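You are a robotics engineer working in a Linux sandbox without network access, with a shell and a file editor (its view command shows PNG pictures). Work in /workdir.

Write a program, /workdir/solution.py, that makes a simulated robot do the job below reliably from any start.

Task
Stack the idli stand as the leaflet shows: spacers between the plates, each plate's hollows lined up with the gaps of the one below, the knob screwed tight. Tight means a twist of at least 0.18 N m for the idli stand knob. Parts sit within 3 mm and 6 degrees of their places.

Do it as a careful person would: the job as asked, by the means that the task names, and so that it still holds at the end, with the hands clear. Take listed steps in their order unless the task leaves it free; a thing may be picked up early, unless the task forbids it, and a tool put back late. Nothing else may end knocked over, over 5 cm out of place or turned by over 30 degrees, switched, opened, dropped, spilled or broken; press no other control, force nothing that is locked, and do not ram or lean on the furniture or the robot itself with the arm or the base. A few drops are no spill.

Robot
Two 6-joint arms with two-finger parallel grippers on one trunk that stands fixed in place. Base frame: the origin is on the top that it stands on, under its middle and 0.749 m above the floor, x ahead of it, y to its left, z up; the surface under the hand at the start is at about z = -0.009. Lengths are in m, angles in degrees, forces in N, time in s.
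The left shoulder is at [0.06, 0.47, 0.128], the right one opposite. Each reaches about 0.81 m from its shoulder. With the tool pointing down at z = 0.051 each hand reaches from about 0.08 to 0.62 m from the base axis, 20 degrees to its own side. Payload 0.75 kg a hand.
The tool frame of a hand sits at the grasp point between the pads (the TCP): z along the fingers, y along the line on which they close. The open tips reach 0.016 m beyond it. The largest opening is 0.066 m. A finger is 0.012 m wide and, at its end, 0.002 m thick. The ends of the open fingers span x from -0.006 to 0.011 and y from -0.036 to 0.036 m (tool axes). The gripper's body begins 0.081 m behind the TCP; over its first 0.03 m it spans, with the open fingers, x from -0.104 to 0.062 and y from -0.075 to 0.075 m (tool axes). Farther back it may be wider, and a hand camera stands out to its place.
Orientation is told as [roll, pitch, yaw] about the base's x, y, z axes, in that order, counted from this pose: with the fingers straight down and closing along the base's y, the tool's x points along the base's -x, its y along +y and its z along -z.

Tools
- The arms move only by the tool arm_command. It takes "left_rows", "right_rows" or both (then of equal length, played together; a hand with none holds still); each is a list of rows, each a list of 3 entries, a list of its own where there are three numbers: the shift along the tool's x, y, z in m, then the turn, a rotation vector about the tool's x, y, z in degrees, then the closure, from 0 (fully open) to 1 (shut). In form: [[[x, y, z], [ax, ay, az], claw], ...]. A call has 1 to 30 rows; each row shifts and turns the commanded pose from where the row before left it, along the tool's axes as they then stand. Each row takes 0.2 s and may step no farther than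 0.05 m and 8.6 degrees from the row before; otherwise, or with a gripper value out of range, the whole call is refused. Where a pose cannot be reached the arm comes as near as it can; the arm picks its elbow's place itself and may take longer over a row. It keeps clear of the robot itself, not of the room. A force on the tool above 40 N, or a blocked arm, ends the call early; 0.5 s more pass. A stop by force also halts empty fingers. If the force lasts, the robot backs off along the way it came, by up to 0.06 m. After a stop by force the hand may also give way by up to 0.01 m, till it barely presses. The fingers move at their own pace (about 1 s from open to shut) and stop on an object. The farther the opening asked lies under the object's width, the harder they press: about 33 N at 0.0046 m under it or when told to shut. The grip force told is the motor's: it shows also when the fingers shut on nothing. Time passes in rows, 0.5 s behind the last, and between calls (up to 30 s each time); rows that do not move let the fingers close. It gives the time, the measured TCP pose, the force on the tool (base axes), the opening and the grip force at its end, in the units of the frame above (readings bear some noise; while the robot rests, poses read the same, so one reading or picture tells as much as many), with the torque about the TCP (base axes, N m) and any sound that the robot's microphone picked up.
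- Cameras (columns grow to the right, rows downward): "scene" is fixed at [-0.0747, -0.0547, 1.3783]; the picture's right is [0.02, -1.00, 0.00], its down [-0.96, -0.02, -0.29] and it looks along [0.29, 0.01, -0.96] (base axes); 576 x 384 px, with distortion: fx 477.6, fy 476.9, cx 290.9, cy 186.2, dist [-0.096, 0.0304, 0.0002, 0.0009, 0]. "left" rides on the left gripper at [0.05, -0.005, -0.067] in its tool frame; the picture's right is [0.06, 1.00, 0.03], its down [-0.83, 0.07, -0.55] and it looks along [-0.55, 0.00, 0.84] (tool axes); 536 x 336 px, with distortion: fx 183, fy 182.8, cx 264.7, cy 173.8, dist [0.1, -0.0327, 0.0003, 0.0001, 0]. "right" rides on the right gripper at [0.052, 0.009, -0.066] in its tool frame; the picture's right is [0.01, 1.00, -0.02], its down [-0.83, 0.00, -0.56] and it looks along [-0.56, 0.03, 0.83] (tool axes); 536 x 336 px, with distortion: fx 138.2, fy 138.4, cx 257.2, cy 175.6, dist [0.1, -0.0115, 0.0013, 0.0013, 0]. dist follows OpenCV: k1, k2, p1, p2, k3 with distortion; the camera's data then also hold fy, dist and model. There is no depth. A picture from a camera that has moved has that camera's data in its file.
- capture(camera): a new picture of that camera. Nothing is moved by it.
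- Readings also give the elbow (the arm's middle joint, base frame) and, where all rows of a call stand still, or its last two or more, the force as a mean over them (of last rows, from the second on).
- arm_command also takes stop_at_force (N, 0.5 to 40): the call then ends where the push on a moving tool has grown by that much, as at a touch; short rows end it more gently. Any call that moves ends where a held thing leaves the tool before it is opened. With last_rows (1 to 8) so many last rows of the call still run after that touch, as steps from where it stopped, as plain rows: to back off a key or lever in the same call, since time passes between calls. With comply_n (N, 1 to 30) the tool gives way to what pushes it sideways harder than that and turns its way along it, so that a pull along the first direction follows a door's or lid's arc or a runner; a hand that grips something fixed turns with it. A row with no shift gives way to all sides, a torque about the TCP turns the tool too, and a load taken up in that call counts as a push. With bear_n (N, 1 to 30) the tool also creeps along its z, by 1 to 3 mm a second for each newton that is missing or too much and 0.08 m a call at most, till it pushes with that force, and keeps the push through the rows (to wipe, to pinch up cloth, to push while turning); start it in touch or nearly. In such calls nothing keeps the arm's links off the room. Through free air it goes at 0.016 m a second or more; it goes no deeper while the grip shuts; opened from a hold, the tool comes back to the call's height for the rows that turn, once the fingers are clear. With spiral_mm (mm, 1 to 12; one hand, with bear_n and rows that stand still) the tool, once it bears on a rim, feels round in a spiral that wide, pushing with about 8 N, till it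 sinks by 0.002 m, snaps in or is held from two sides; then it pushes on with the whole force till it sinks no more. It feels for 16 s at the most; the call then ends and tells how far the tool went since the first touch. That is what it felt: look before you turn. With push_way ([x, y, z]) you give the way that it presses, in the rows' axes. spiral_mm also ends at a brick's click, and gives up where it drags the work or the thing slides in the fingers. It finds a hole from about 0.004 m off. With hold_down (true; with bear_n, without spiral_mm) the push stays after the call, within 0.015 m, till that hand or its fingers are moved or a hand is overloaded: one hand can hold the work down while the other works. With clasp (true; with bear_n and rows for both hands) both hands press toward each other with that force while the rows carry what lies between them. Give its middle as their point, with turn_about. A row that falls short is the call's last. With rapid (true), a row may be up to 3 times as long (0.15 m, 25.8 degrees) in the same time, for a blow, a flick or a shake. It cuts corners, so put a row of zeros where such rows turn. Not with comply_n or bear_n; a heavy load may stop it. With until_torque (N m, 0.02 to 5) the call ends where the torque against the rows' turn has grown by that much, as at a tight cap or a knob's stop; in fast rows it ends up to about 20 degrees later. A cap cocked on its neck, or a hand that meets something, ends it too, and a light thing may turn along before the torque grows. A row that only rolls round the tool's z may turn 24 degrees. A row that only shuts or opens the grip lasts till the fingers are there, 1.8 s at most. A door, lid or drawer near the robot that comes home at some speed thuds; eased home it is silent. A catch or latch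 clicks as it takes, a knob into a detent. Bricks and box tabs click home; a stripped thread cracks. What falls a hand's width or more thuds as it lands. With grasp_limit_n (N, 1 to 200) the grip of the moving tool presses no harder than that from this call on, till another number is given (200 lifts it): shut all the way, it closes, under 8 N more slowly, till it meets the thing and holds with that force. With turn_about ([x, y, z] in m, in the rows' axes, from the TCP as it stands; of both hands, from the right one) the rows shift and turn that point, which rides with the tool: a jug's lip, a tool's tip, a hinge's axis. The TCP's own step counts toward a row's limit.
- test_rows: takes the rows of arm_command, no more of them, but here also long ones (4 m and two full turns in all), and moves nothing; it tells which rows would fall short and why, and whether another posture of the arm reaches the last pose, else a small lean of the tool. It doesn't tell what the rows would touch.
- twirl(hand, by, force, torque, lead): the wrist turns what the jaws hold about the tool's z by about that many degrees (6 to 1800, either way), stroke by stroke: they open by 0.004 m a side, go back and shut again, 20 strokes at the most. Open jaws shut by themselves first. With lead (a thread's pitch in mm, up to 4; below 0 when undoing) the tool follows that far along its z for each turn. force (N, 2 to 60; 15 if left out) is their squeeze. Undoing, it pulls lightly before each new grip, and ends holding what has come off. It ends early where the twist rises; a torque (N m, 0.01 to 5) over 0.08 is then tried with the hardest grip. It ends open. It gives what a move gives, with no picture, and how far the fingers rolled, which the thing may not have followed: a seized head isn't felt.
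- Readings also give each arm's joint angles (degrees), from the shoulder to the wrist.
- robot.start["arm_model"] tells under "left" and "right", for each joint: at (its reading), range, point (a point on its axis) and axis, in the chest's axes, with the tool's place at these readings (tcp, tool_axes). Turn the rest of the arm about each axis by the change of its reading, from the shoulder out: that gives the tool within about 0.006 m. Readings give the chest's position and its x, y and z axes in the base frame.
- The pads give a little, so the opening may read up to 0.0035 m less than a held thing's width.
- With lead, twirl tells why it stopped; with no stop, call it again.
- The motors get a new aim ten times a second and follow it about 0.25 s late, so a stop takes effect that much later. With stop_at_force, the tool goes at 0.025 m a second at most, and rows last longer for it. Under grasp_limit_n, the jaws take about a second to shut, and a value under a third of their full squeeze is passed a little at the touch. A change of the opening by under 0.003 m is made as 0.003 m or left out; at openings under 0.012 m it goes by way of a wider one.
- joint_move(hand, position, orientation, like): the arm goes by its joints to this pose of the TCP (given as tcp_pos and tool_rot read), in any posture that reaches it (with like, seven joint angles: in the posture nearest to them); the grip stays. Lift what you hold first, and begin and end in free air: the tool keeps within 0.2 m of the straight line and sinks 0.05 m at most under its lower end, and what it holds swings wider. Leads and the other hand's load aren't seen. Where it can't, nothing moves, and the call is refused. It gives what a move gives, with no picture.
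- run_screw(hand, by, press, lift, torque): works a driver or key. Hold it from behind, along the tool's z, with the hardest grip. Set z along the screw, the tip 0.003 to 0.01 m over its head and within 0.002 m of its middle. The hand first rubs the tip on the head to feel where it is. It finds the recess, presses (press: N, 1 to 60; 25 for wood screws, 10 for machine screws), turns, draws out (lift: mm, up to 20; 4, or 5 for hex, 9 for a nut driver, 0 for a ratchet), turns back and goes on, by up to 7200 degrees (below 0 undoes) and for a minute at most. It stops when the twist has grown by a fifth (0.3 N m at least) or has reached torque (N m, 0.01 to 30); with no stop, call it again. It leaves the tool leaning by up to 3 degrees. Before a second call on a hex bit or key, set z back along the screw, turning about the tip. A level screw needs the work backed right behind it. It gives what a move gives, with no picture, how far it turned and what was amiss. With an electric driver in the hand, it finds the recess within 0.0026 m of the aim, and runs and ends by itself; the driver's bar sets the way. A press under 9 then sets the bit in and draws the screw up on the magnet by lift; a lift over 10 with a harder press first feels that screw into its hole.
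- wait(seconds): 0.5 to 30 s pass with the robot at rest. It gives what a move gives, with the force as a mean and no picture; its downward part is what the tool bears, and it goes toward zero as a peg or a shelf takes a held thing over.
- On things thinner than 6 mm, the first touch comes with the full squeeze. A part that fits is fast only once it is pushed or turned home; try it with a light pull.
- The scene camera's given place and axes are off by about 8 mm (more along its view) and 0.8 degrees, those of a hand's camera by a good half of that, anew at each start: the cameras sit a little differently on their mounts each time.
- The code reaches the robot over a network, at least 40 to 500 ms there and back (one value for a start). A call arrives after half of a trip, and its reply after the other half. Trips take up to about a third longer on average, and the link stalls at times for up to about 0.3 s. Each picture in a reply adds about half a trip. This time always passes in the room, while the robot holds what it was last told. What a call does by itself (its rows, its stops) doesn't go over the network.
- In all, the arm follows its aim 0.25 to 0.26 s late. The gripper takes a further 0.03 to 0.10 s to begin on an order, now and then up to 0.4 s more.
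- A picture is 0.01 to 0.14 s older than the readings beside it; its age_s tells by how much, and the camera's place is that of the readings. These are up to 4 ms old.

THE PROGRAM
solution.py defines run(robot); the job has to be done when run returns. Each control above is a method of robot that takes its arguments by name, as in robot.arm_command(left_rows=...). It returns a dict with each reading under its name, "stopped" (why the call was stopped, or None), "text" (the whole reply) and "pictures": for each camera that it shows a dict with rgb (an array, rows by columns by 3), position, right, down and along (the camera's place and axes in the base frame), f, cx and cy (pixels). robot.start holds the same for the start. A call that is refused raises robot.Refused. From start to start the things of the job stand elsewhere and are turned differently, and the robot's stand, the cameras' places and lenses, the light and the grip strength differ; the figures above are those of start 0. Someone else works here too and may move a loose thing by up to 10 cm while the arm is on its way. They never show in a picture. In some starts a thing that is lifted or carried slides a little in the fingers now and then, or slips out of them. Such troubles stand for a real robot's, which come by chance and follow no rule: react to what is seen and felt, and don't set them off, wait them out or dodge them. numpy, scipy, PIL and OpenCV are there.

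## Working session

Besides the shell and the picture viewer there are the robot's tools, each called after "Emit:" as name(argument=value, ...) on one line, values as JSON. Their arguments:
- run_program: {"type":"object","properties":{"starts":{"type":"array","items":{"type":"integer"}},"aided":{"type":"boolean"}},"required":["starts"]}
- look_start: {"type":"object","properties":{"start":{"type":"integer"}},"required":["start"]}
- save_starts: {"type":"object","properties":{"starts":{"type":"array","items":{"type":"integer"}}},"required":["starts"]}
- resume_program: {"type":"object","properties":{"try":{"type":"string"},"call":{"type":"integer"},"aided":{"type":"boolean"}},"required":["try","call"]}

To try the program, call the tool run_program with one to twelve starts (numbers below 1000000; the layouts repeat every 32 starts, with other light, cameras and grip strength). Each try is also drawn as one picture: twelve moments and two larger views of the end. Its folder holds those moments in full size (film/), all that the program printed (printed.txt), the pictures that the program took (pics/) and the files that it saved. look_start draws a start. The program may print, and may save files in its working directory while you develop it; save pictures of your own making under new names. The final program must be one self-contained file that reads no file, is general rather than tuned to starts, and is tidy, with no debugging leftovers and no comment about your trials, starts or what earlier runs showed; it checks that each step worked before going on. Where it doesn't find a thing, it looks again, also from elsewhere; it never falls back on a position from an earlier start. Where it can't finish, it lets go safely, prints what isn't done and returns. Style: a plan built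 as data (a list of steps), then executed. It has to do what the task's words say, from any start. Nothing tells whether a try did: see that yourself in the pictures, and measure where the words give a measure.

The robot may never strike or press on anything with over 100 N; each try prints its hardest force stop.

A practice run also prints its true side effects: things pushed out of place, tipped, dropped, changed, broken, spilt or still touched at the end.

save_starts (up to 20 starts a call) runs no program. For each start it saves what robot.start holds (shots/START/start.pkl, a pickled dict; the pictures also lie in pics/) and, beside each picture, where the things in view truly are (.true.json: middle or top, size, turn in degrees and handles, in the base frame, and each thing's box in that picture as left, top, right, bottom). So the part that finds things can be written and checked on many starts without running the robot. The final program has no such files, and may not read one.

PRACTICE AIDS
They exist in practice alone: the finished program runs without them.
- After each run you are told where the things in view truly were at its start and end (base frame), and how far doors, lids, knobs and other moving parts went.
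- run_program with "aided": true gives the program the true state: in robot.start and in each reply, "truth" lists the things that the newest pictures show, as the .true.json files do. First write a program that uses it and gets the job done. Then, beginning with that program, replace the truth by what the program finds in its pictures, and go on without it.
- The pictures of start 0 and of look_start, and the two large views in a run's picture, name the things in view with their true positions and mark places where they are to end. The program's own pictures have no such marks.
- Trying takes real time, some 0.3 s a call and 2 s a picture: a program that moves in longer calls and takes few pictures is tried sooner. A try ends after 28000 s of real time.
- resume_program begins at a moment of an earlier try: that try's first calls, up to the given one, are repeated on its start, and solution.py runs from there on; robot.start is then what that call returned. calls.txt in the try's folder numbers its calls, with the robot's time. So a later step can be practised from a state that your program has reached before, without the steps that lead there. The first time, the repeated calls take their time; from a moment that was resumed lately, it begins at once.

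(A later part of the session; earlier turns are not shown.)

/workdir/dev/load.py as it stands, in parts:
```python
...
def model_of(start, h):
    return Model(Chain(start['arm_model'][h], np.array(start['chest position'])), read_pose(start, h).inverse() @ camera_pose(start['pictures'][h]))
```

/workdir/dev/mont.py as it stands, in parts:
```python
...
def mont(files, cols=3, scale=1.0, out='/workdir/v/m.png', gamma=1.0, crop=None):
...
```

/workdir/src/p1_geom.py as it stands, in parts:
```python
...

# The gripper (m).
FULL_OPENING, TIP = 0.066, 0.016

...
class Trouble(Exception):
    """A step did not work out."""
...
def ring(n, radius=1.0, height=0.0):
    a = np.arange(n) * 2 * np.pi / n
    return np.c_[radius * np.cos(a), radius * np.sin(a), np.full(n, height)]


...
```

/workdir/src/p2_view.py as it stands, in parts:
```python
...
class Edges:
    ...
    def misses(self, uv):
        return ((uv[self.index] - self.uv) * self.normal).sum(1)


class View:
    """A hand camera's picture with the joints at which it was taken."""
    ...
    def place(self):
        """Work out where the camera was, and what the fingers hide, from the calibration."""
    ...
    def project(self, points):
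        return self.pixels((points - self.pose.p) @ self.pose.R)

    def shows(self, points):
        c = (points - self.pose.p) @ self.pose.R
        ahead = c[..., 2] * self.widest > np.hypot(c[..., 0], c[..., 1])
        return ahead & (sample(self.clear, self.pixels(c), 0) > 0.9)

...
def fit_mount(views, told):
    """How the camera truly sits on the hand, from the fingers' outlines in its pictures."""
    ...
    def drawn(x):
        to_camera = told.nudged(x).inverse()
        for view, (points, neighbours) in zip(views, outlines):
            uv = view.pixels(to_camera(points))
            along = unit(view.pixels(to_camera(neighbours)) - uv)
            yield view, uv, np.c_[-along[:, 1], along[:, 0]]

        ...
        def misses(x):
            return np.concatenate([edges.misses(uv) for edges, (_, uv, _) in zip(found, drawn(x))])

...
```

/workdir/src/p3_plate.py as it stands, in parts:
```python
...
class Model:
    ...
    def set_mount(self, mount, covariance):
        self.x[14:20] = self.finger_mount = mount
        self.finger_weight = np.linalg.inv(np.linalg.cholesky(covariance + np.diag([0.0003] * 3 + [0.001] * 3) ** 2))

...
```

```bash
cd /workdir && cat src/p2_view.py src/p3_plate.py; cat dev/load.py dev/mont.py; cat /tmp/t.py /tmp/t2.py
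```

```text
# ---------------------------------------------------------------- pictures

# One finger in tool axes, y counted from its pad: the outline that the hand camera
# sees near the tip, and corners that enclose all of it.
FINGER_OUTLINE = np.array([[12.6, 18.0, -20], [5.1, 3.3, 16], [5.1, 0.5, 16], [-4.7, 0.5, 16], [-24.2, 5.8, -40]]) / 1000
FINGER_HULL = np.array([[x * side, y, z] for side in (-1, 1) for x, y, z in (
    (5.5, 0, 16), (5.5, 3.5, 16), (18, 3, -20), (15, 18, -20), (31, 6, -56), (31, 30, -56), (24, 6, -85), (24, 30, -85))]) / 1000


def both_fingers(points, opening):
    return [(points + [0, opening / 2, 0]) * [1, side, 1] for side in (-1, 1)]


def sample(image, uv, outside=None):
    mode = dict(mode='nearest') if outside is None else dict(mode='constant', cval=outside)
    return ndimage.map_coordinates(image, [uv[..., 1], uv[..., 0]], order=1, **mode)


def camera_pose(picture):
    u, _, vt = np.linalg.svd(np.array([picture['right'], picture['down'], picture['along']], float).T)
    return Pose(np.array(picture['position'], float), u @ vt)


@dataclass
class Edges:
    """Edge points found in a picture for some of a model's points."""
    index: np.ndarray
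    uv: np.ndarray
    normal: np.ndarray

    def misses(self, uv):
        return ((uv[self.index] - self.uv) * self.normal).sum(1)


class View:
    """A hand camera's picture with the joints at which it was taken."""

    def __init__(self, picture, model, opening):
        self.model, self.opening = model, opening
        self.rgb = np.asarray(picture['rgb'], np.float32)
        self.focal = np.array([picture['f'], picture.get('fy', picture['f'])])
        self.centre = np.array([picture['cx'], picture['cy']])
        self.dist = np.array(picture.get('dist', np.zeros(5)), float)
        r = np.linspace(0, 3, 61)
        self.widest = r[np.argmax(r * self.bulge(r * r))] - 0.05
        self.q = model.chain.inverse(camera_pose(picture) @ model.told_mount.inverse())
        red, green, blue = self.rgb.transpose(2, 0, 1)
        self.grey = (red + green) / 2
        self.bright = self.rgb.max(2)
        self.steel = self.rgb.min(2)
        self.blue = (blue - red) / (blue + red + 20)
        self.place()

    def place(self):
        """Work out where the camera was, and what the fingers hide, from the calibration."""
        self.tool = self.model.tool(self.q)
        self.pose = self.tool @ self.model.mount()
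        hidden = np.zeros(self.grey.shape, np.uint8)
        share = np.linspace(0, 1, 12)[:, None, None, None]
        for corners in both_fingers(FINGER_HULL, self.opening):
            c = self.model.mount().inverse()((share * corners[:, None] + (1 - share) * corners).reshape(-1, 3))
            cv2.fillConvexPoly(hidden, cv2.convexHull(self.pixels(c).astype(np.int32)), 1)
        hidden[[0, -1]] = hidden[:, [0, -1]] = 1
        self.clear = 1 - cv2.dilate(hidden, np.ones((5, 5))).astype(np.float32)

    def bulge(self, r2):
        return 1 + r2 * (self.dist[0] + r2 * (self.dist[1] + r2 * self.dist[4]))

    def pixels(self, c):
        """Pixels of points given in the camera's axes."""
        xy = c[..., :2] / np.maximum(c[..., 2], np.hypot(c[..., 0], c[..., 1]) / self.widest + 1e-9)[..., None]
        x, y = xy[..., 0], xy[..., 1]
        r2, (p1, p2) = x * x + y * y, self.dist[2:4]
        skew = np.stack([2 * p1 * x * y + p2 * (r2 + 2 * x * x), p1 * (r2 + 2 * y * y) + 2 * p2 * x * y], -1)
        return (xy * self.bulge(r2)[..., None] + skew) * self.focal + self.centre

    def project(self, points):
        return self.pixels((points - self.pose.p) @ self.pose.R)

    def shows(self, points):
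        c = (points - self.pose.p) @ self.pose.R
        ahead = c[..., 2] * self.widest > np.hypot(c[..., 0], c[..., 1])
        return ahead & (sample(self.clear, self.pixels(c), 0) > 0.9)

    def flatten(self, pose, half, step):
        """A grid on the xy plane of `pose`: its points, their pixels, and which are in sight."""
        nx, ny = np.round(np.broadcast_to(half, 2) / step).astype(int)
        points = pose(np.mgrid[-nx:nx + 1, -ny:ny + 1, 0:1][..., 0].transpose(1, 2, 0) * step)
        return points, self.project(points), self.shows(points)

    def edges(self, image, uv, normal, reach, least, masked=True):
        """Where `image` falls most steeply along each normal, within `reach` pixels."""
        steps = np.arange(-reach - 1, reach + 1.01, 0.2)
        lines = uv[:, None] + normal[:, None] * steps[:, None]
        fall = -5 * ndimage.gaussian_filter1d(sample(image, lines), 3, axis=1, order=1, mode='nearest')
        best = fall[:, 5:-5].argmax(1) + 5
        rows = np.arange(len(uv))
        good = (fall[rows, best] > least) & (best > 5) & (best < len(steps) - 6)
        good &= ((lines[rows, best] > 2) & (lines[rows, best] < np.array(image.shape[::-1]) - 3)).all(1)
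        if masked:
            good &= sample(self.clear, lines[rows, best], 0) > 0.9
        return Edges(rows[good], lines[rows, best][good], normal[good])

    def circle_edges(self, image, points, reach, least):
        """Edges of a disc, given by points round it, that is brighter than what lies beyond."""
        uv = self.project(points)
        along = np.roll(uv, -1, 0) - np.roll(uv, 1, 0)
        found = self.edges(image, uv, unit(np.c_[-along[:, 1], along[:, 0]]), reach, least)
        keep = self.shows(points)[found.index]
        return Edges(found.index[keep], found.uv[keep], found.normal[keep])


def around(image, radius, n=8):
    """The image as seen `radius` cells away in n directions."""
    size = image.shape[::-1]
    return np.array([cv2.warpAffine(image, np.array([[1, 0, -y], [0, 1, -x]]), size, borderMode=cv2.BORDER_REPLICATE)
                     for x, y, _ in ring(n, radius)])


def blur(image, sigma):
    return cv2.GaussianBlur(image, (0, 0), sigma)


def peaks(score, least, spacing):
    """Cells where the score has a local top, best first."""
    cells = np.argwhere((score > least) & (score == ndimage.maximum_filter(score, spacing)))
    return cells[np.argsort(-score[tuple(cells.T)])]


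def finger_outline(opening):
    """Points on both fingers' outlines, and a neighbour of each along the outline."""
    points, neighbours = [], []
    for side, corners in zip((1, -1), both_fingers(FINGER_OUTLINE, opening)):
        for a, b, n in ((0, 1, 20), (2, 3, 6), (3, 4, 20)):
            share = np.linspace(0, 1, n + 2)[1:-1, None]
            points.append(corners[a] + share * (corners[b] - corners[a]))
            neighbours.append(points[-1] + 0.01 * side * (corners[b] - corners[a]))
    return np.vstack(points), np.vstack(neighbours)


def fit_mount(views, told):
    """How the camera truly sits on the hand, from the fingers' outlines in its pictures."""
    outlines = [finger_outline(view.opening) for view in views]

    def drawn(x):
        to_camera = told.nudged(x).inverse()
        for view, (points, neighbours) in zip(views, outlines):
            uv = view.pixels(to_camera(points))
            along = unit(view.pixels(to_camera(neighbours)) - uv)
            yield view, uv, np.c_[-along[:, 1], along[:, 0]]

    shifts = np.mgrid[-16:17:2, -16:17:2, -16:17:2].reshape(3, -1).T / 1000
    score = -20 * (shifts ** 2).sum(1)
    for (view, _, inward), (points, _) in zip(drawn(np.zeros(6)), outlines):
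        uv = view.pixels((points - told.p - shifts[:, None]) @ told.R)
        light = np.log(np.clip(blur(view.bright, 1.2), 20, 130))
        score += np.clip(sample(light, uv - 3 * inward) - sample(light, uv + 3 * inward), -0.5, 0.5).mean(1)
    x = np.r_[shifts[score.argmax()], 0, 0, 0]
    for reach in (6, 4, 2, 2):
        found = [view.edges(view.bright, uv, inward, reach, 5) for view, uv, inward in drawn(x)]

        def misses(x):
            return np.concatenate([edges.misses(uv) for edges, (_, uv, _) in zip(found, drawn(x))])

        x, covariance = solve(lambda x: soften(misses(x), reach / 5) / 0.8, x, [0.005] * 3 + [0.007] * 3)
    if (np.abs(misses(x)) < 0.8).sum() < 0.5 * sum(len(points) for points, _ in outlines):
        raise Trouble('the fingers do not show clearly in the hand camera')
    return x, covariance


# ---------------------------------------------------------------- plates

# A plate's frame sits in the middle of its sheet; its x and y run through the gaps.
STEAM_HOLES = PLATE_R * np.vstack([np.array([[0.7346, 0, 0], [0.8476, 0.097, 0], [0.8476, -0.097, 0]]) @ rot_z(k * np.pi / 2).T
                                   for k in range(4)])
LIP = ring(72, PLATE_R - LIP_R, LIP_H)


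@dataclass
class PlateSighting:
    """What one picture shows of one plate."""
    view: View
    holes: np.ndarray
    hole_uv: np.ndarray
    rim: Edges
    pose: Pose = None
    covariance: np.ndarray = None

    def misses(self, seen, scale):
        """Pixel errors of the holes and of the rim for a plate posed `seen` in the camera's axes."""
        holes = self.view.pixels(seen(STEAM_HOLES[self.holes] * scale)) - self.hole_uv
        lip = seen(LIP * scale)
        outward = unit(np.cross(lip, np.cross(seen.R[:, 2], lip - seen.p)))
        return holes, self.rim.misses(self.view.pixels(lip + LIP_R * outward))

    def residuals(self, seen, scale, width=0.5):
        holes, rim = self.misses(seen, scale)
        return np.r_[soften(holes.ravel(), width) / 0.25, soften(rim, width) / 0.8]


def dark_spots(view, pose, half, step=0.001):
    """Places on the xy plane of `pose` that look like steam holes."""
    points, uv, seen = view.flatten(pose, half, step)
    light = np.log(sample(view.grey, uv) + 15)
    fine = blur(light, 0.001 / step)
    depth = around(fine, 0.0052 / step).min(0) - fine
    bowl = blur(light, 0.003 / step) - blur(light, 0.0015 / step)
    seen = ndimage.minimum_filter(seen, int(0.006 / step), mode='constant')
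    cells = peaks(bowl, 0.01, 5)
    cells = cells[(seen & (depth > 0.09))[tuple(cells.T)]][:150]
    spots = []
    for i, j in cells:
        offset = [(a - c) / (2 * (a - 2 * b + c) - 1e-9) for a, b, c in (bowl[i - 1:i + 2, j], bowl[i, j - 1:j + 2])]
        spots.append(points[i, j] + pose.R[:, :2] @ offset * step)
    return np.array(spots).reshape(-1, 3)


def plate_guesses(spots, pose, scale, tolerance=0.005):
    """Plate poses on the xy plane of `pose` that explain many of the spots, best first."""
    flat = pose.inverse()(spots) @ [1, 1j, 0]
    pattern = STEAM_HOLES @ [scale, 1j * scale, 0]
    apart = np.abs(flat[:, None] - flat)
    guesses = []
    for a, b in np.argwhere(np.abs(apart - abs(pattern[1] - pattern[2])) < 0.004):
        turn = (flat[a] - flat[b]) / apart[a, b] / 1j
        middle = (flat[a] + flat[b]) / 2
        if np.abs(flat - (middle + turn * (pattern[0] - pattern[1].real))).min() > 0.004:
            continue
        turns = turn * np.exp(1j * DEG * np.arange(-14, 15, 2))
        centres = middle - turns * pattern[1].real
        misses = np.abs((centres[:, None] + turns[:, None] * pattern)[..., None] - flat).min(2)
        votes = (1 / (1 + (misses / tolerance) ** 4)).sum(1)
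        best = votes.argmax()
        guesses.append((votes[best], centres[best], turns[best]))
    kept = []
    for votes, centre, turn in sorted(guesses, key=lambda guess: -guess[0]):
        if votes > 3.8 and all(abs(centre - other) > 0.03 for other, _ in kept):
            kept.append((centre, turn))
    return [pose @ upright([centre.real, centre.imag], 0, np.angle(turn)) for centre, turn in kept]


def fit_plate(view, guess, scale, slack=1.0):
    """Fit a plate near `guess`; None if the picture does not bear it out."""
    x = np.zeros(6)
    spread = [0.02, 0.02, 0.004 * slack, 0.02 * slack, 0.02 * slack, 0.2]
    to_camera = view.pose.inverse()
    per_metre = view.focal[0] / np.linalg.norm(guess.p - view.pose.p)
    for tolerance in (0.007, 0.004, 0.0025):
        pose = guess.nudged(x)
        spots = dark_spots(view, pose, 0.085)
        if len(spots) < 3:
            return None
        apart = np.linalg.norm(pose(STEAM_HOLES * scale)[:, None] - spots, axis=2)
        holes = np.flatnonzero(apart.min(1) < tolerance)
        rim = view.circle_edges(view.steel, pose(ring(72, PLATE_R, LIP_H) * scale), max(2.0, tolerance * per_metre), 8)
        sighting = PlateSighting(view, holes, view.project(spots[apart.argmin(1)[holes]]), rim)
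        width = max(0.5, tolerance * per_metre / 8)
        x, sighting.covariance = solve(lambda x: sighting.residuals(to_camera @ guess.nudged(x), scale, width), x, spread)
    sighting.pose = guess.nudged(x)
    hole_misses, rim_misses = sighting.misses(to_camera @ sighting.pose, scale)
    good_holes, good_rim = (np.linalg.norm(hole_misses, axis=1) < 1.5).sum(), (np.abs(rim_misses) < 1.2).sum()
    return sighting if good_holes >= 4 and good_rim >= 12 and good_holes + good_rim / 6 >= 8 else None


def find_plates(view, plane, half, scale, slack=1.0):
    """All plates that lie about on the xy plane of `plane`, within `half` of its origin."""
    found = []
    for guess in plate_guesses(dark_spots(view, plane, half), plane, scale)[:6]:
        if all(gap(guess.p, other.pose.p) > 0.08 for other in found):
            sighting = fit_plate(view, guess, scale, slack)
            if sighting:
                found.append(sighting)
    return found


class Model:
    """Where one arm's tool and camera truly are, learnt from the plates it has seen.

    Its numbers: joint offsets (0:6), give of the joints under the hand's weight (6:12),
    tilt of the stand (12:14), the camera's mount (14:20), the board's height and the parts' scale.
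    """
    SPREAD = np.array([1e-5, 0.02, 0.02, 0.04, 0.04, 0.04] + [1e-5, 0.02, 0.02, 0.05, 0.05, 1e-5] + [0.012] * 2
                      + [0.05] * 6 + [0.01, 0.03])
    MEAN = np.array([0.0] * 9 + [-0.03, -0.03] + [0.0] * 9 + [0.008, 1.0])

    def __init__(self, chain, told_mount):
        self.chain, self.told_mount = chain, told_mount
        self.x = self.MEAN.copy()
        self.set_mount(np.zeros(6), np.eye(6) * 0.006 ** 2)
        self.tracks = []

    floor = property(lambda self: self.x[20])
    scale = property(lambda self: self.x[21])

    def set_mount(self, mount, covariance):
        self.x[14:20] = self.finger_mount = mount
        self.finger_weight = np.linalg.inv(np.linalg.cholesky(covariance + np.diag([0.0003] * 3 + [0.001] * 3) ** 2))

    def stand(self, x):
        R = rot([x[12], x[13], 0.0])
        return Pose(self.chain.shoulder - R @ self.chain.shoulder, R)

    def mount(self, x=None):
        return self.told_mount.nudged((self.x if x is None else x)[14:20])

    def tool(self, q, x=None):
        x = self.x if x is None else x
        return self.stand(x) @ self.chain.forward(q + x[:6] + x[6:12] * self.chain.levers(q))

    def joints(self, pose):
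        q = self.chain.inverse(self.stand(self.x).inverse() @ pose) - self.x[:6]
        return q - self.x[6:12] * self.chain.levers(q)

    def learn(self, sightings):
        """Take in plates seen lying on the board, and fit the model anew."""
        for sighting in sightings:
            pose = sighting.pose
            for track in self.tracks:
                x, y, yaw = track['place']
                if gap(pose.p, (x, y)) < 0.025 and abs(wrap(pose.yaw - yaw, np.pi / 2)) < 8 * DEG:
                    track['seen'].append((sighting, np.round((pose.yaw - yaw) / (np.pi / 2)) * np.pi / 2))
                    break
            else:
                self.tracks.append(dict(place=np.r_[pose.p[:2], pose.yaw], seen=[(sighting, 0.0)]))
        n = len(self.x)
        places = np.concatenate([track['place'] for track in self.tracks])

        def residuals(z):
            mount, to_camera = self.mount(z), {}
            out = [self.finger_weight @ (z[14:20] - self.finger_mount)]
            for track, place in zip(self.tracks, z[n:].reshape(-1, 3)):
                for sighting, quarter in track['seen']:
                    view = sighting.view
                    if view not in to_camera:
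                        to_camera[view] = (self.tool(view.q, z) @ mount).inverse()
                    plate = upright(place, z[20] + SHEET_H * z[21], place[2] + quarter)
                    out.append(sighting.residuals(to_camera[view] @ plate, z[21], 1.0))
            return np.concatenate(out)

        z, _ = solve(residuals, np.r_[self.x, places], np.r_[self.SPREAD, np.full(len(places), 0.3)], np.r_[self.MEAN, places])
        self.x = z[:n]
        self.rms = np.sqrt(np.mean(residuals(z) ** 2))
        for track, place in zip(self.tracks, z[n:].reshape(-1, 3)):
            track['place'] = place


def read_pose(reply, side):
    roll, pitch, yaw = np.array(reply[side + '_tool_rot']) * DEG
    return Pose(np.array(reply[side + '_tcp_pos'], float), rot_z(yaw) @ rot_y(pitch) @ rot([roll, 0, 0]) @ rot_y(np.pi))


import glob, pickle, sys, time, json
sys.path.insert(0, '/workdir/dev')
from mont import mont
for _f in sorted(glob.glob('/workdir/src/p*.py')): exec(compile(open(_f).read(), _f, 'exec'))
np.set_printoptions(precision=4, suppress=True, linewidth=200)
def model_of(start, h):
    return Model(Chain(start['arm_model'][h], np.array(start['chest position'])), read_pose(start, h).inverse() @ camera_pose(start['pictures'][h]))
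import sys, cv2, numpy as np
def mont(files, cols=3, scale=1.0, out='/workdir/v/m.png', gamma=1.0, crop=None):
    ims = []
    for f in files:
        im = cv2.imread(f) if isinstance(f, str) else f
        if crop: im = im[crop[1]:crop[3], crop[0]:crop[2]]
        im = cv2.resize(im, None, fx=scale, fy=scale, interpolation=cv2.INTER_CUBIC if scale > 1 else cv2.INTER_AREA)
        im = (255 * (im / 255.) ** gamma).astype(np.uint8)
        if isinstance(f, str): cv2.putText(im, f.split('/')[-1][:-4], (3, 12), 0, 0.45, (0, 255, 255), 1)
        ims.append(im)
    H = max(i.shape[0] for i in ims); W = max(i.shape[1] for i in ims)
    rows = (len(ims) + cols - 1) // cols
    M = np.zeros((rows * H, cols * W, 3), np.uint8)
    for k, im in enumerate(ims):
        M[k // cols * H:k // cols * H + im.shape[0], k % cols * W:k % cols * W + im.shape[1]] = im
    cv2.imwrite(out, M)
if __name__ == '__main__':
    import argparse
    ap = argparse.ArgumentParser(); ap.add_argument('files', nargs='+'); ap.add_argument('-c', type=int, default=3); ap.add_argument('-s', type=float, default=1); ap.add_argument('-g', type=float, default=1); ap.add_argument('--crop', type=lambda s: [int(x) for x in s.split(',')]); ap.add_argument('-o', default='/workdir/v/m.png')
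    a = ap.parse_args(); mont(a.files, a.c, a.s, a.o, a.g, a.crop)
exec(open('/workdir/dev/load.py').read())
for s in (1,9,14):
    d=pickle.load(open(f'/workdir/runs/006_start{s}/log.pkl','rb')); st=d['start']
    for h in ('left','right'): print(model_of(st,h).chain.inverse(read_pose(st,h))/DEG, st['arm_model'][h]['at'])
    M=model_of(st,'right'); pics=[e['pic'] for e in d['log'] if 'pic' in e]
    t=time.time(); x,c=fit_mount([View(p,M,0.066) for p in pics[:2]],M.told_mount); M.set_mount(x,c); print(x*1000,np.sqrt(np.diag(c))*1000,time.time()-t)
    for k,p in enumerate(pics[:18]):
        t=time.time(); v=View(p,M,0.066)
        S=find_plates(v,upright(v.tool.p,M.floor+SHEET_H*M.scale),0.25,M.scale,4 if k<2 else 1); t1=time.time()-t
        if S: M.learn(S)
        print(k,[(np.round(a.pose.p*1000,1).tolist(),round(a.pose.tilt/DEG,2).item(),round(a.pose.yaw/DEG%90,1).item(),len(a.holes),len(a.rim.index)) for a in S],'%.2f %.4f %.4f %.1fs %.1fs'%(M.rms,M.floor,M.scale,t1,time.time()-t))if s==9 or k==17 else 0
    print(M.x[:6]/DEG,M.x[6:12],M.x[12:14]/DEG,M.x[14:20]*1000,[t['size'][0]/.771 for t in st['truth'] if 'board' in t['name']])
    pickle.dump(M,open(f'/tmp/M{s}.pkl','wb'))
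exec(open('/workdir/dev/load.py').read())
src=open('/workdir/src/p2_view.py').read().replace("        raise Trouble('the fingers do not show clearly in the hand camera')","        pass\n    global DBG; DBG=(found,list(drawn(x)),(np.abs(misses(x)) < 0.8).sum()/92/len(views),shifts[score.argmax()])")
exec(src[src.index('def fit_mount'):])
ims=[]
for i in range(32):
  for h in ('left','right'):
    st=pickle.load(open(f'/workdir/shots/{i}/start.pkl','rb')); M=model_of(st,h); v=View(st['pictures'][h],M,0.066)
    x,c=fit_mount([v],M.told_mount)
    if DBG[2]<0.75 or abs(x[:3]).max()>0.01:
        print(i,h,x*1000,DBG[2:])
        im=v.rgb[:,:,::-1].astype(np.uint8).copy()
        M.set_mount(x,c); v.place(); im[cv2.Canny((v.clear*255).astype(np.uint8),50,100)>0]=(0,255,0)
        for u in DBG[1][0][1]: cv2.circle(im,tuple(u.round().astype(int).tolist()),1,(0,0,255),-1)
        ims.append(im)
mont(ims[:6],3)
```

```bash
cd /workdir && sed -i 's/view.edges(view.bright, uv, inward, reach, 5) for/view.edges(view.bright, uv, inward, reach, 5, masked=False) for/' src/p2_view.py && cat > /tmp/t2.py <<'EOF'
exec(open('/workdir/dev/load.py').read())
src=open('/workdir/src/p2_view.py').read().replace("        raise Trouble('the fingers do not show clearly in the hand camera')","        pass\n    global DBG; DBG=(found,list(drawn(x)),(np.abs(misses(x)) < 0.8).sum()/92/len(views),shifts[score.argmax()])")
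exec(src[src.index('def fit_mount'):])
ims=[];X=[];F=[]
for i in range(32):
  for h in ('left','right'):
    st=pickle.load(open(f'/workdir/shots/{i}/start.pkl','rb')); M=model_of(st,h); v=View(st['pictures'][h],M,0.066)
    x,c=fit_mount([v],M.told_mount); X.append(x); F.append(DBG[2])
    if DBG[2]<0.75 or abs(x[:3]).max()>0.012:
        print(i,h,x*1000,DBG[2:])
        im=v.rgb[:,:,::-1].astype(np.uint8).copy()
        M.set_mount(x,c); v.place(); im[cv2.Canny((v.clear*255).astype(np.uint8),50,100)>0]=(0,255,0)
        for u in DBG[1][0][1]: cv2.circle(im,tuple(u.round().astype(int).tolist()),1,(0,0,255),-1)
        ims.append(im)
X=np.array(X)*1000; print(X.mean(0),X.std(0),np.sort(F)[:10],np.median(F), np.sqrt(np.diag(c))*1000)
if ims: mont(ims[:6],3)
EOF
python /tmp/t2.py; python /tmp/t.py
```

```text
29 left [-14.5292  -4.3368  13.1132   1.6352  -3.8852  -8.0691] (np.float64(0.967391304347826), array([-0.014, -0.004,  0.012]))
[-4.2791  0.0297 -0.744  -1.1457 -1.012   0.3509] [3.8239 2.9865 4.9315 3.8379 3.5558 4.6423] [0.9348 0.9348 0.9348 0.9348 0.9457 0.9457 0.9457 0.9565 0.9565 0.9565] 0.9891304347826086 [0.2663 0.4442 0.3484 3.6784 4.0825 2.7544]
[-54.8902  32.8106  42.9793  -0.0126 105.5701 -54.4857] [54.88, 32.88, 0.0, 42.84, 0.07, 105.69, 54.45]
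[39.1631  1.2988 89.3276  0.0067 90.6541 38.9562] [39.16, 1.37, 0.0, 89.2, 0.01, 90.77, 38.88]
[-4.0518  3.6151  1.1504 -5.4863 -2.6307 -3.6092] [0.2077 0.3917 0.2864 3.0959 3.4616 2.6104] 0.15727543830871582
17 [([427.0, -199.8, 18.8], 0.25, 14.9, 6, 38), ([447.6, 82.6, 20.5], 0.09, 89.0, 6, 66)] 0.77 0.0070 1.0117 0.1s 0.7s
[ 0.      0.8144  0.1859  0.7896 -1.9201 -1.696 ] [ 0.     -0.0054 -0.0032 -0.002   0.0086  0.    ] [ 0.1311 -0.6461] [-1.9462  3.0107  2.0416 -9.4785 -6.6584 -6.1731] [1.006485084306096]
[-54.1918  27.6387  52.5618   0.0647 101.2403 -53.7716] [54.18, 27.68, 0.0, 52.51, -0.02, 101.23, 53.76]
[ 37.4762  -4.9131  83.244   -0.0724 102.7297  37.356 ] [37.42, -4.89, 0.0, 83.26, 0.0, 102.74, 37.25]
[-3.6286 -2.254  -2.9589  2.3263  0.8754  7.668 ] [0.2434 0.4595 0.3258 3.4543 3.9    3.0433] 0.17370867729187012
0 [([413.9, -245.7, 26.5], 0.52, 14.7, 12, 70), ([261.2, -397.7, 23.8], 0.74, 49.2, 9, 50)] 0.31 0.0094 1.0017 0.1s 0.2s
1 [([412.3, -248.8, 23.3], 0.39, 14.5, 11, 60), ([259.2, -400.7, 22.1], 0.12, 49.0, 10, 60)] 0.31 0.0108 1.0148 0.1s 0.2s
2 [([257.3, -403.4, 23.8], 0.17, 49.3, 9, 47), ([412.6, -248.9, 23.2], 0.35, 14.9, 9, 53)] 0.31 0.0110 1.0094 0.1s 0.2s
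3 [([257.1, -405.4, 22.2], 0.3, 49.3, 12, 57), ([411.1, -251.7, 22.9], 0.35, 14.9, 8, 37)] 0.36 0.0059 1.0264 0.1s 0.3s
4 [([258.4, -405.2, 18.5], 0.24, 49.4, 9, 52)] 0.36 0.0029 1.0294 0.1s 0.3s
5 [([256.2, -405.1, 16.6], 0.06, 49.2, 9, 49), ([414.6, -248.5, 17.2], 1.12, 14.7, 5, 39)] 0.48 0.0041 1.0296 0.1s 0.4s
6 [([255.0, -405.6, 18.4], 1.23, 48.8, 9, 48)] 0.57 0.0050 1.0289 0.1s 0.4s
7 [([255.4, -405.6, 19.1], 0.53, 49.1, 8, 47), ([412.7, -248.4, 17.8], 1.52, 15.5, 4, 39)] 0.69 0.0058 1.0298 0.2s 0.5s
8 [([256.4, -405.6, 19.4], 0.35, 49.2, 8, 38), ([414.4, -248.0, 18.0], 1.01, 15.0, 6, 54)] 0.69 0.0057 1.0305 0.1s 0.4s
9 [([414.3, -248.6, 21.4], 0.33, 14.8, 6, 43)] 0.70 0.0059 1.0273 0.1s 0.5s
10 [([412.8, -249.3, 18.9], 0.1, 14.8, 8, 41)] 0.73 0.0056 1.0283 0.1s 0.4s
11 [([412.6, -249.4, 19.1], 0.26, 14.7, 9, 47)] 0.77 0.0055 1.0290 0.1s 0.5s
12 [([413.1, -248.5, 18.8], 0.37, 14.5, 9, 46)] 0.79 0.0053 1.0290 0.1s 0.5s
13 [([413.6, -248.5, 18.8], 0.23, 14.8, 10, 53)] 0.79 0.0049 1.0306 0.1s 0.5s
14 [([414.5, -248.6, 18.6], 0.38, 14.9, 9, 53)] 0.78 0.0048 1.0312 0.1s 0.6s
15 [([414.2, -248.7, 17.9], 0.23, 14.9, 12, 72)] 0.77 0.0046 1.0311 0.1s 0.6s
16 [([414.3, -248.3, 17.9], 0.26, 14.9, 12, 72), ([255.9, -406.0, 16.6], 0.65, 49.3, 6, 36)] 0.74 0.0047 1.0308 0.3s 0.7s
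17 [([414.6, -248.5, 17.2], 0.18, 15.0, 11, 54), ([419.6, 65.4, 17.6], 0.62, 88.4, 8, 72)] 0.73 0.0049 1.0310 0.1s 0.7s
[ 0.     -0.7026 -0.1273 -0.3542  0.9742 -0.1654] [ 0.     -0.0019 -0.008  -0.0162 -0.0041  0.    ] [-0.1353  0.7753] [-1.4343 -2.3555 -2.4214  0.9894 -2.739   6.8785] [1.0272373540856032]
[-63.5964  36.8288  37.3426  -0.0376 107.3046 -63.0992] [63.59, 36.9, 0.0, 37.23, 0.07, 107.38, 63.06]
[ 37.4996  -4.1999  82.2747  -0.0098 103.0654  37.392 ] [37.51, -4.16, 0.0, 82.25, 0.0, 103.12, 37.4]
[-0.8161 -0.8838  0.353  10.1915 -0.6917  8.5687] [0.1427 0.269  0.2045 2.4158 2.6432 1.8283] 0.18786025047302246
17 [([415.4, 31.6, 15.1], 0.09, 26.1, 12, 72), ([413.5, -255.3, 14.2], 0.2, 75.4, 11, 60)] 0.75 0.0019 1.0016 0.1s 0.9s
[ 0.      0.5244 -0.7864  1.5404 -0.7275  1.0939] [ 0.     -0.004   0.0076 -0.0099 -0.0039  0.    ] [ 0.1602 -0.0071] [ 1.4852 -0.1438  1.3453 15.8662 -0.1978 11.8014] [0.9987029831387808]
```

```bash
cd /workdir && python - <<'EOF'
import re
s=open('src/p2_view.py').read()
s=s.replace("return [(points + [0, opening / 2, 0]) * [1, side, 1] for side in (-1, 1)]","return [(points + [PAD_X, opening / 2, 0]) * [1, side, 1] for side in (-1, 1)]")
s=s.replace("# One finger in tool axes, y counted from its pad:","# One finger in tool axes, counted from its pad:")
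open('src/p2_view.py','w').write(s)
s=open('src/p1_geom.py').read()
s=s.replace("# The gripper (m).\nFULL_OPENING, TIP = 0.066, 0.016","# The gripper (m): its opening, and where the fingertips are along the tool's z and x.\nFULL_OPENING, TIP, PAD_X = 0.066, 0.016, 0.003")
open('src/p1_geom.py','w').write(s)
EOF
python /tmp/t.py
```

```text
[-54.8902  32.8106  42.9793  -0.0126 105.5701 -54.4857] [54.88, 32.88, 0.0, 42.84, 0.07, 105.69, 54.45]
[39.1631  1.2988 89.3276  0.0067 90.6541 38.9562] [39.16, 1.37, 0.0, 89.2, 0.01, 90.77, 38.88]
[-1.0422  3.5842  1.1475 -5.7682 -2.7051 -3.7193] [0.2084 0.3936 0.2869 3.1145 3.4673 2.6155] 0.1904911994934082
17 [([427.2, -200.1, 18.7], 0.23, 14.9, 6, 38), ([447.8, 82.3, 20.6], 0.13, 88.9, 6, 68)] 0.73 0.0069 1.0123 0.1s 0.7s
[ 0.      0.8687  0.2352  0.7688 -1.8844 -1.6736] [ 0.     -0.0076 -0.008   0.0028  0.0116  0.    ] [ 0.096  -0.6251] [ -1.7547   2.7723   1.983  -10.1623  -7.2807  -6.6487] [1.006485084306096]
[-54.1918  27.6387  52.5618   0.0647 101.2403 -53.7716] [54.18, 27.68, 0.0, 52.51, -0.02, 101.23, 53.76]
[ 37.4762  -4.9131  83.244   -0.0724 102.7297  37.356 ] [37.42, -4.89, 0.0, 83.26, 0.0, 102.74, 37.25]
[-0.6377 -2.2251 -2.9626  2.5499  0.9943  7.8168] [0.2436 0.4604 0.3269 3.4631 3.9021 3.0496] 0.17098259925842285
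0 [([410.9, -246.1, 26.5], 0.51, 14.7, 12, 70), ([258.2, -398.1, 23.9], 0.73, 49.2, 9, 50)] 0.32 0.0095 1.0018 0.1s 0.2s
1 [([409.6, -249.0, 24.6], 0.4, 14.5, 11, 60), ([256.5, -400.9, 23.3], 0.14, 49.0, 10, 60)] 0.32 0.0107 1.0138 0.1s 0.2s
2 [([261.9, -405.6, 24.2], 0.19, 49.6, 9, 47), ([416.2, -250.3, 23.6], 0.41, 15.3, 9, 53)] 0.33 0.0042 1.0287 0.1s 0.3s
3 [([260.9, -404.1, 18.3], 0.21, 49.5, 11, 58), ([417.3, -246.8, 18.9], 0.27, 15.1, 8, 37)] 0.37 0.0049 1.0322 0.1s 0.3s
4 [([259.1, -405.6, 17.7], 0.13, 49.3, 9, 52)] 0.37 0.0035 1.0340 0.1s 0.3s
5 [([258.1, -405.2, 17.5], 0.09, 49.3, 9, 49), ([416.9, -247.5, 17.4], 1.06, 14.8, 5, 39)] 0.48 0.0051 1.0334 0.1s 0.4s
6 [([257.8, -406.2, 19.1], 0.65, 49.2, 9, 48)] 0.56 0.0055 1.0326 0.1s 0.4s
7 [([257.6, -406.2, 18.6], 0.1, 49.4, 8, 46)] 0.62 0.0051 1.0336 0.2s 0.4s
8 [([256.9, -405.7, 18.6], 0.27, 49.3, 8, 38), ([415.5, -247.6, 17.2], 1.05, 15.0, 6, 54)] 0.62 0.0051 1.0340 0.1s 0.4s
9 [([415.3, -248.6, 20.7], 0.32, 14.9, 6, 43)] 0.63 0.0054 1.0308 0.1s 0.5s
10 [([413.8, -249.3, 18.5], 0.12, 14.9, 8, 41)] 0.67 0.0050 1.0315 0.1s 0.4s
11 [([413.4, -249.2, 18.7], 0.21, 14.7, 9, 46)] 0.71 0.0049 1.0317 0.1s 0.5s
12 [([413.7, -248.3, 18.3], 0.43, 14.5, 9, 46)] 0.74 0.0048 1.0317 0.1s 0.5s
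13 [([414.1, -248.5, 18.5], 0.3, 14.8, 9, 50)] 0.74 0.0047 1.0324 0.1s 0.5s
14 [([414.6, -248.7, 18.6], 0.38, 14.9, 7, 53)] 0.73 0.0047 1.0324 0.1s 0.5s
15 [([414.2, -248.8, 17.8], 0.25, 14.9, 12, 72)] 0.72 0.0045 1.0323 0.1s 0.6s
16 [([414.3, -248.4, 17.7], 0.22, 14.9, 12, 72), ([255.8, -406.3, 16.6], 0.67, 49.3, 6, 36)] 0.70 0.0046 1.0317 0.2s 0.7s
17 [([414.7, -248.7, 17.0], 0.18, 15.0, 11, 54), ([419.8, 65.5, 17.6], 0.61, 88.3, 8, 72)] 0.68 0.0048 1.0317 0.2s 0.7s
[ 0.     -0.6151 -0.1316 -0.3597  1.0035 -0.1463] [ 0.     -0.0045 -0.01   -0.0146 -0.0051  0.    ] [-0.1457  0.7744] [-1.247  -2.4649 -2.4771  0.7087 -3.2714  6.5876] [1.0272373540856032]
[-63.5964  36.8288  37.3426  -0.0376 107.3046 -63.0992] [63.59, 36.9, 0.0, 37.23, 0.07, 107.38, 63.06]
[ 37.4996  -4.1999  82.2747  -0.0098 103.0654  37.392 ] [37.51, -4.16, 0.0, 82.25, 0.0, 103.12, 37.4]
[ 2.1887 -0.8485  0.3642 10.4241 -0.8777  8.842 ] [0.1426 0.2703 0.2041 2.4244 2.645  1.8368] 0.17204713821411133
17 [([415.5, 31.7, 15.1], 0.09, 26.1, 12, 72), ([413.6, -255.4, 14.2], 0.15, 75.4, 12, 60)] 0.72 0.0018 1.0023 0.1s 0.9s
[ 0.      0.5455 -0.7799  1.5342 -0.7013  1.0987] [ 0.     -0.0054  0.0054 -0.0118 -0.0046  0.    ] [0.1348 0.0141] [ 1.6112 -0.227   1.2441 15.596  -0.4219 11.7138] [0.9987029831387808]
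```

```bash
cd /workdir && cat dev/base.py dev/e4.py && python dev/mont.py runs/006_start9/pics/*right*.png -c 6 -s 0.55
```

```text
import numpy as np, cv2, pickle, os, time
from scipy.spatial.transform import Rotation as Rot
np.set_printoptions(precision=4, suppress=True, linewidth=200)
R0 = np.diag([-1., 1, -1])
def rpy(a): return Rot.from_euler('xyz', a, degrees=True).as_matrix() @ R0
def to_rpy(R): return Rot.from_matrix(R @ R0).as_euler('xyz', degrees=True)
class Arm:
    def __init__(s, robot, hand):
        s.robot, s.h = robot, hand
        s.take(robot.start); s.cp, s.cR = s.p.copy(), s.R.copy(); s.claw = 0.
    def take(s, r):
        s.r = r; s.p = np.array(r[s.h + '_tcp_pos']); s.R = rpy(r[s.h + '_tool_rot'])
    def rows(s, p, R, step=0.03, ang=7):
        rv = Rot.from_matrix(s.cR.T @ R).as_rotvec(degrees=True)
        n = int(max(1, np.ceil(np.linalg.norm(p - s.cp) / step), np.ceil(np.linalg.norm(rv) / ang)))
        out = []; Q = s.cR
        for i in range(n):
            out.append([(Q.T @ (p - s.cp) / n).tolist(), (rv / n).tolist(), s.claw])
            Q = Q @ Rot.from_rotvec(rv / n, degrees=True).as_matrix()
        return out
    def go(s, p=None, R=None, step=0.03, ang=7, still=0, **kw):
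        p = s.cp if p is None else np.array(p, float); R = s.cR if R is None else R
        rows = s.rows(p, R, step, ang) + [[[0, 0, 0], [0, 0, 0], s.claw]] * still
        for i in range(0, len(rows), 30):
            s.take(s.robot.arm_command(**{s.h + '_rows': rows[i:i + 30]}, **kw))
        s.cp, s.cR = p, R
        s.show()
        return s.r
    def show(s):
        r = s.r
        print(s.h[0], 't', r['t'], 'cmd', s.cp, to_rpy(s.cR).round(1), 'err', ((s.p - s.cp) * 1000).round(1), Rot.from_matrix(s.R @ s.cR.T).as_rotvec(degrees=True).round(1), 'F', r[s.h + '_wrist_force'], r[s.h + '_ft_torque'], 'op', r[s.h + '_opening'], r[s.h + '_gripper_force'], 'q', r[s.h + '_joint angles'], r['stopped'])
def run(robot):
    C = Chain(robot.start['arm_model']['right'], np.array(robot.start['chest position']))
    L, A = Arm(robot, 'left'), Arm(robot, 'right')
    A.show = L.show = lambda: None
    L.go([0.3, 0.45, 0.25], rpy([0, 0, 0]))
    A.go([0.3, -0.1, 0.25], rpy([0, -32, 57]))
    q0 = C.inverse(A.cp, A.cR, np.radians(A.r['right_joint angles'])[C.USED])
    log = []
    ramp = np.r_[np.arange(0, 3, 0.075), np.arange(3, 0, -0.075), np.arange(0, 3, 0.075), np.arange(3, 0, -0.3), np.arange(0, 3, 0.3)]
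    for x in ramp:
        q = q0 + np.radians(x) * np.array([1, -1, 1, 1, 1, 1])
        A.go(*C.forward(q))
        log.append(dict(cp=A.cp, cR=A.cR, r={k: v for k, v in A.r.items() if k not in ('pictures', 'truth')}))
    pickle.dump(dict(log=log, start=dict(robot.start)), open('log.pkl', 'wb'))
```

View /workdir/v/m.png

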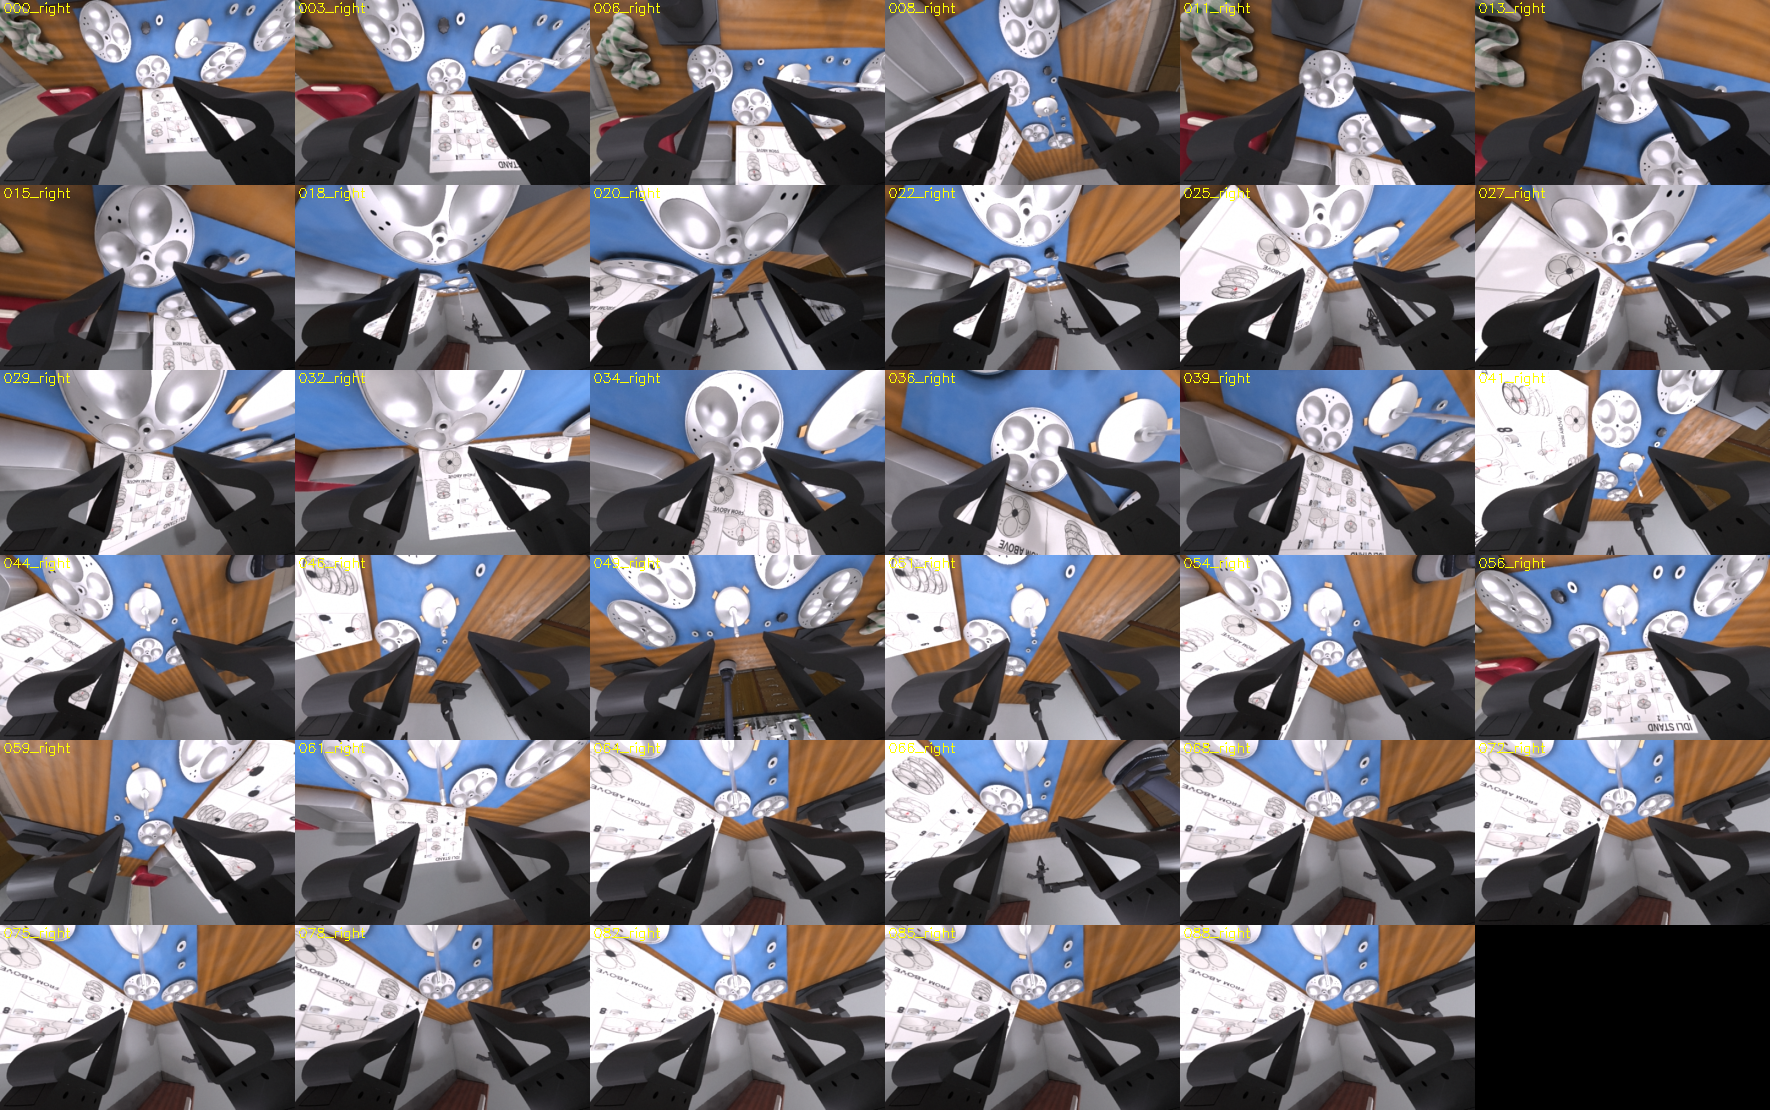

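```bash
cd /workdir && cat > /tmp/t3.py <<'EOF'
exec(open('/workdir/dev/load.py').read())
ims=[]
for s in (1,9,14):
    d=pickle.load(open(f'/workdir/runs/006_start{s}/log.pkl','rb')); st=d['start']
    M=pickle.load(open(f'/tmp/M{s}.pkl','rb')); pics=[e['pic'] for e in d['log'] if 'pic' in e]
    V=[View(p,M,0.066) for p in pics]
    for name in ('idli stand knob','steel spacer'):
        T=[np.array(t['centre']) for t in st['truth'] if t['name']==name]
        c=[(np.linalg.norm(v.pose.p-t),k,t) for k,v in enumerate(V) for t in T if v.shows(t+ring(8,0.02)).all()]
        c.sort(key=lambda a:a[0])
        for dist,k,t in c[:8]:
            v=V[k]; uv=v.project(t); h=int(0.035*v.focal[0]/dist)+4
            im=cv2.getRectSubPix(v.rgb[:,:,::-1].astype(np.uint8),(2*h,2*h),tuple(np.round(uv)+.5))
            ims.append(cv2.resize(im,(200,200),interpolation=cv2.INTER_CUBIC))
mont(ims,8,gamma=0.8)
EOF
python /tmp/t3.py
```

```text
(no output)
```

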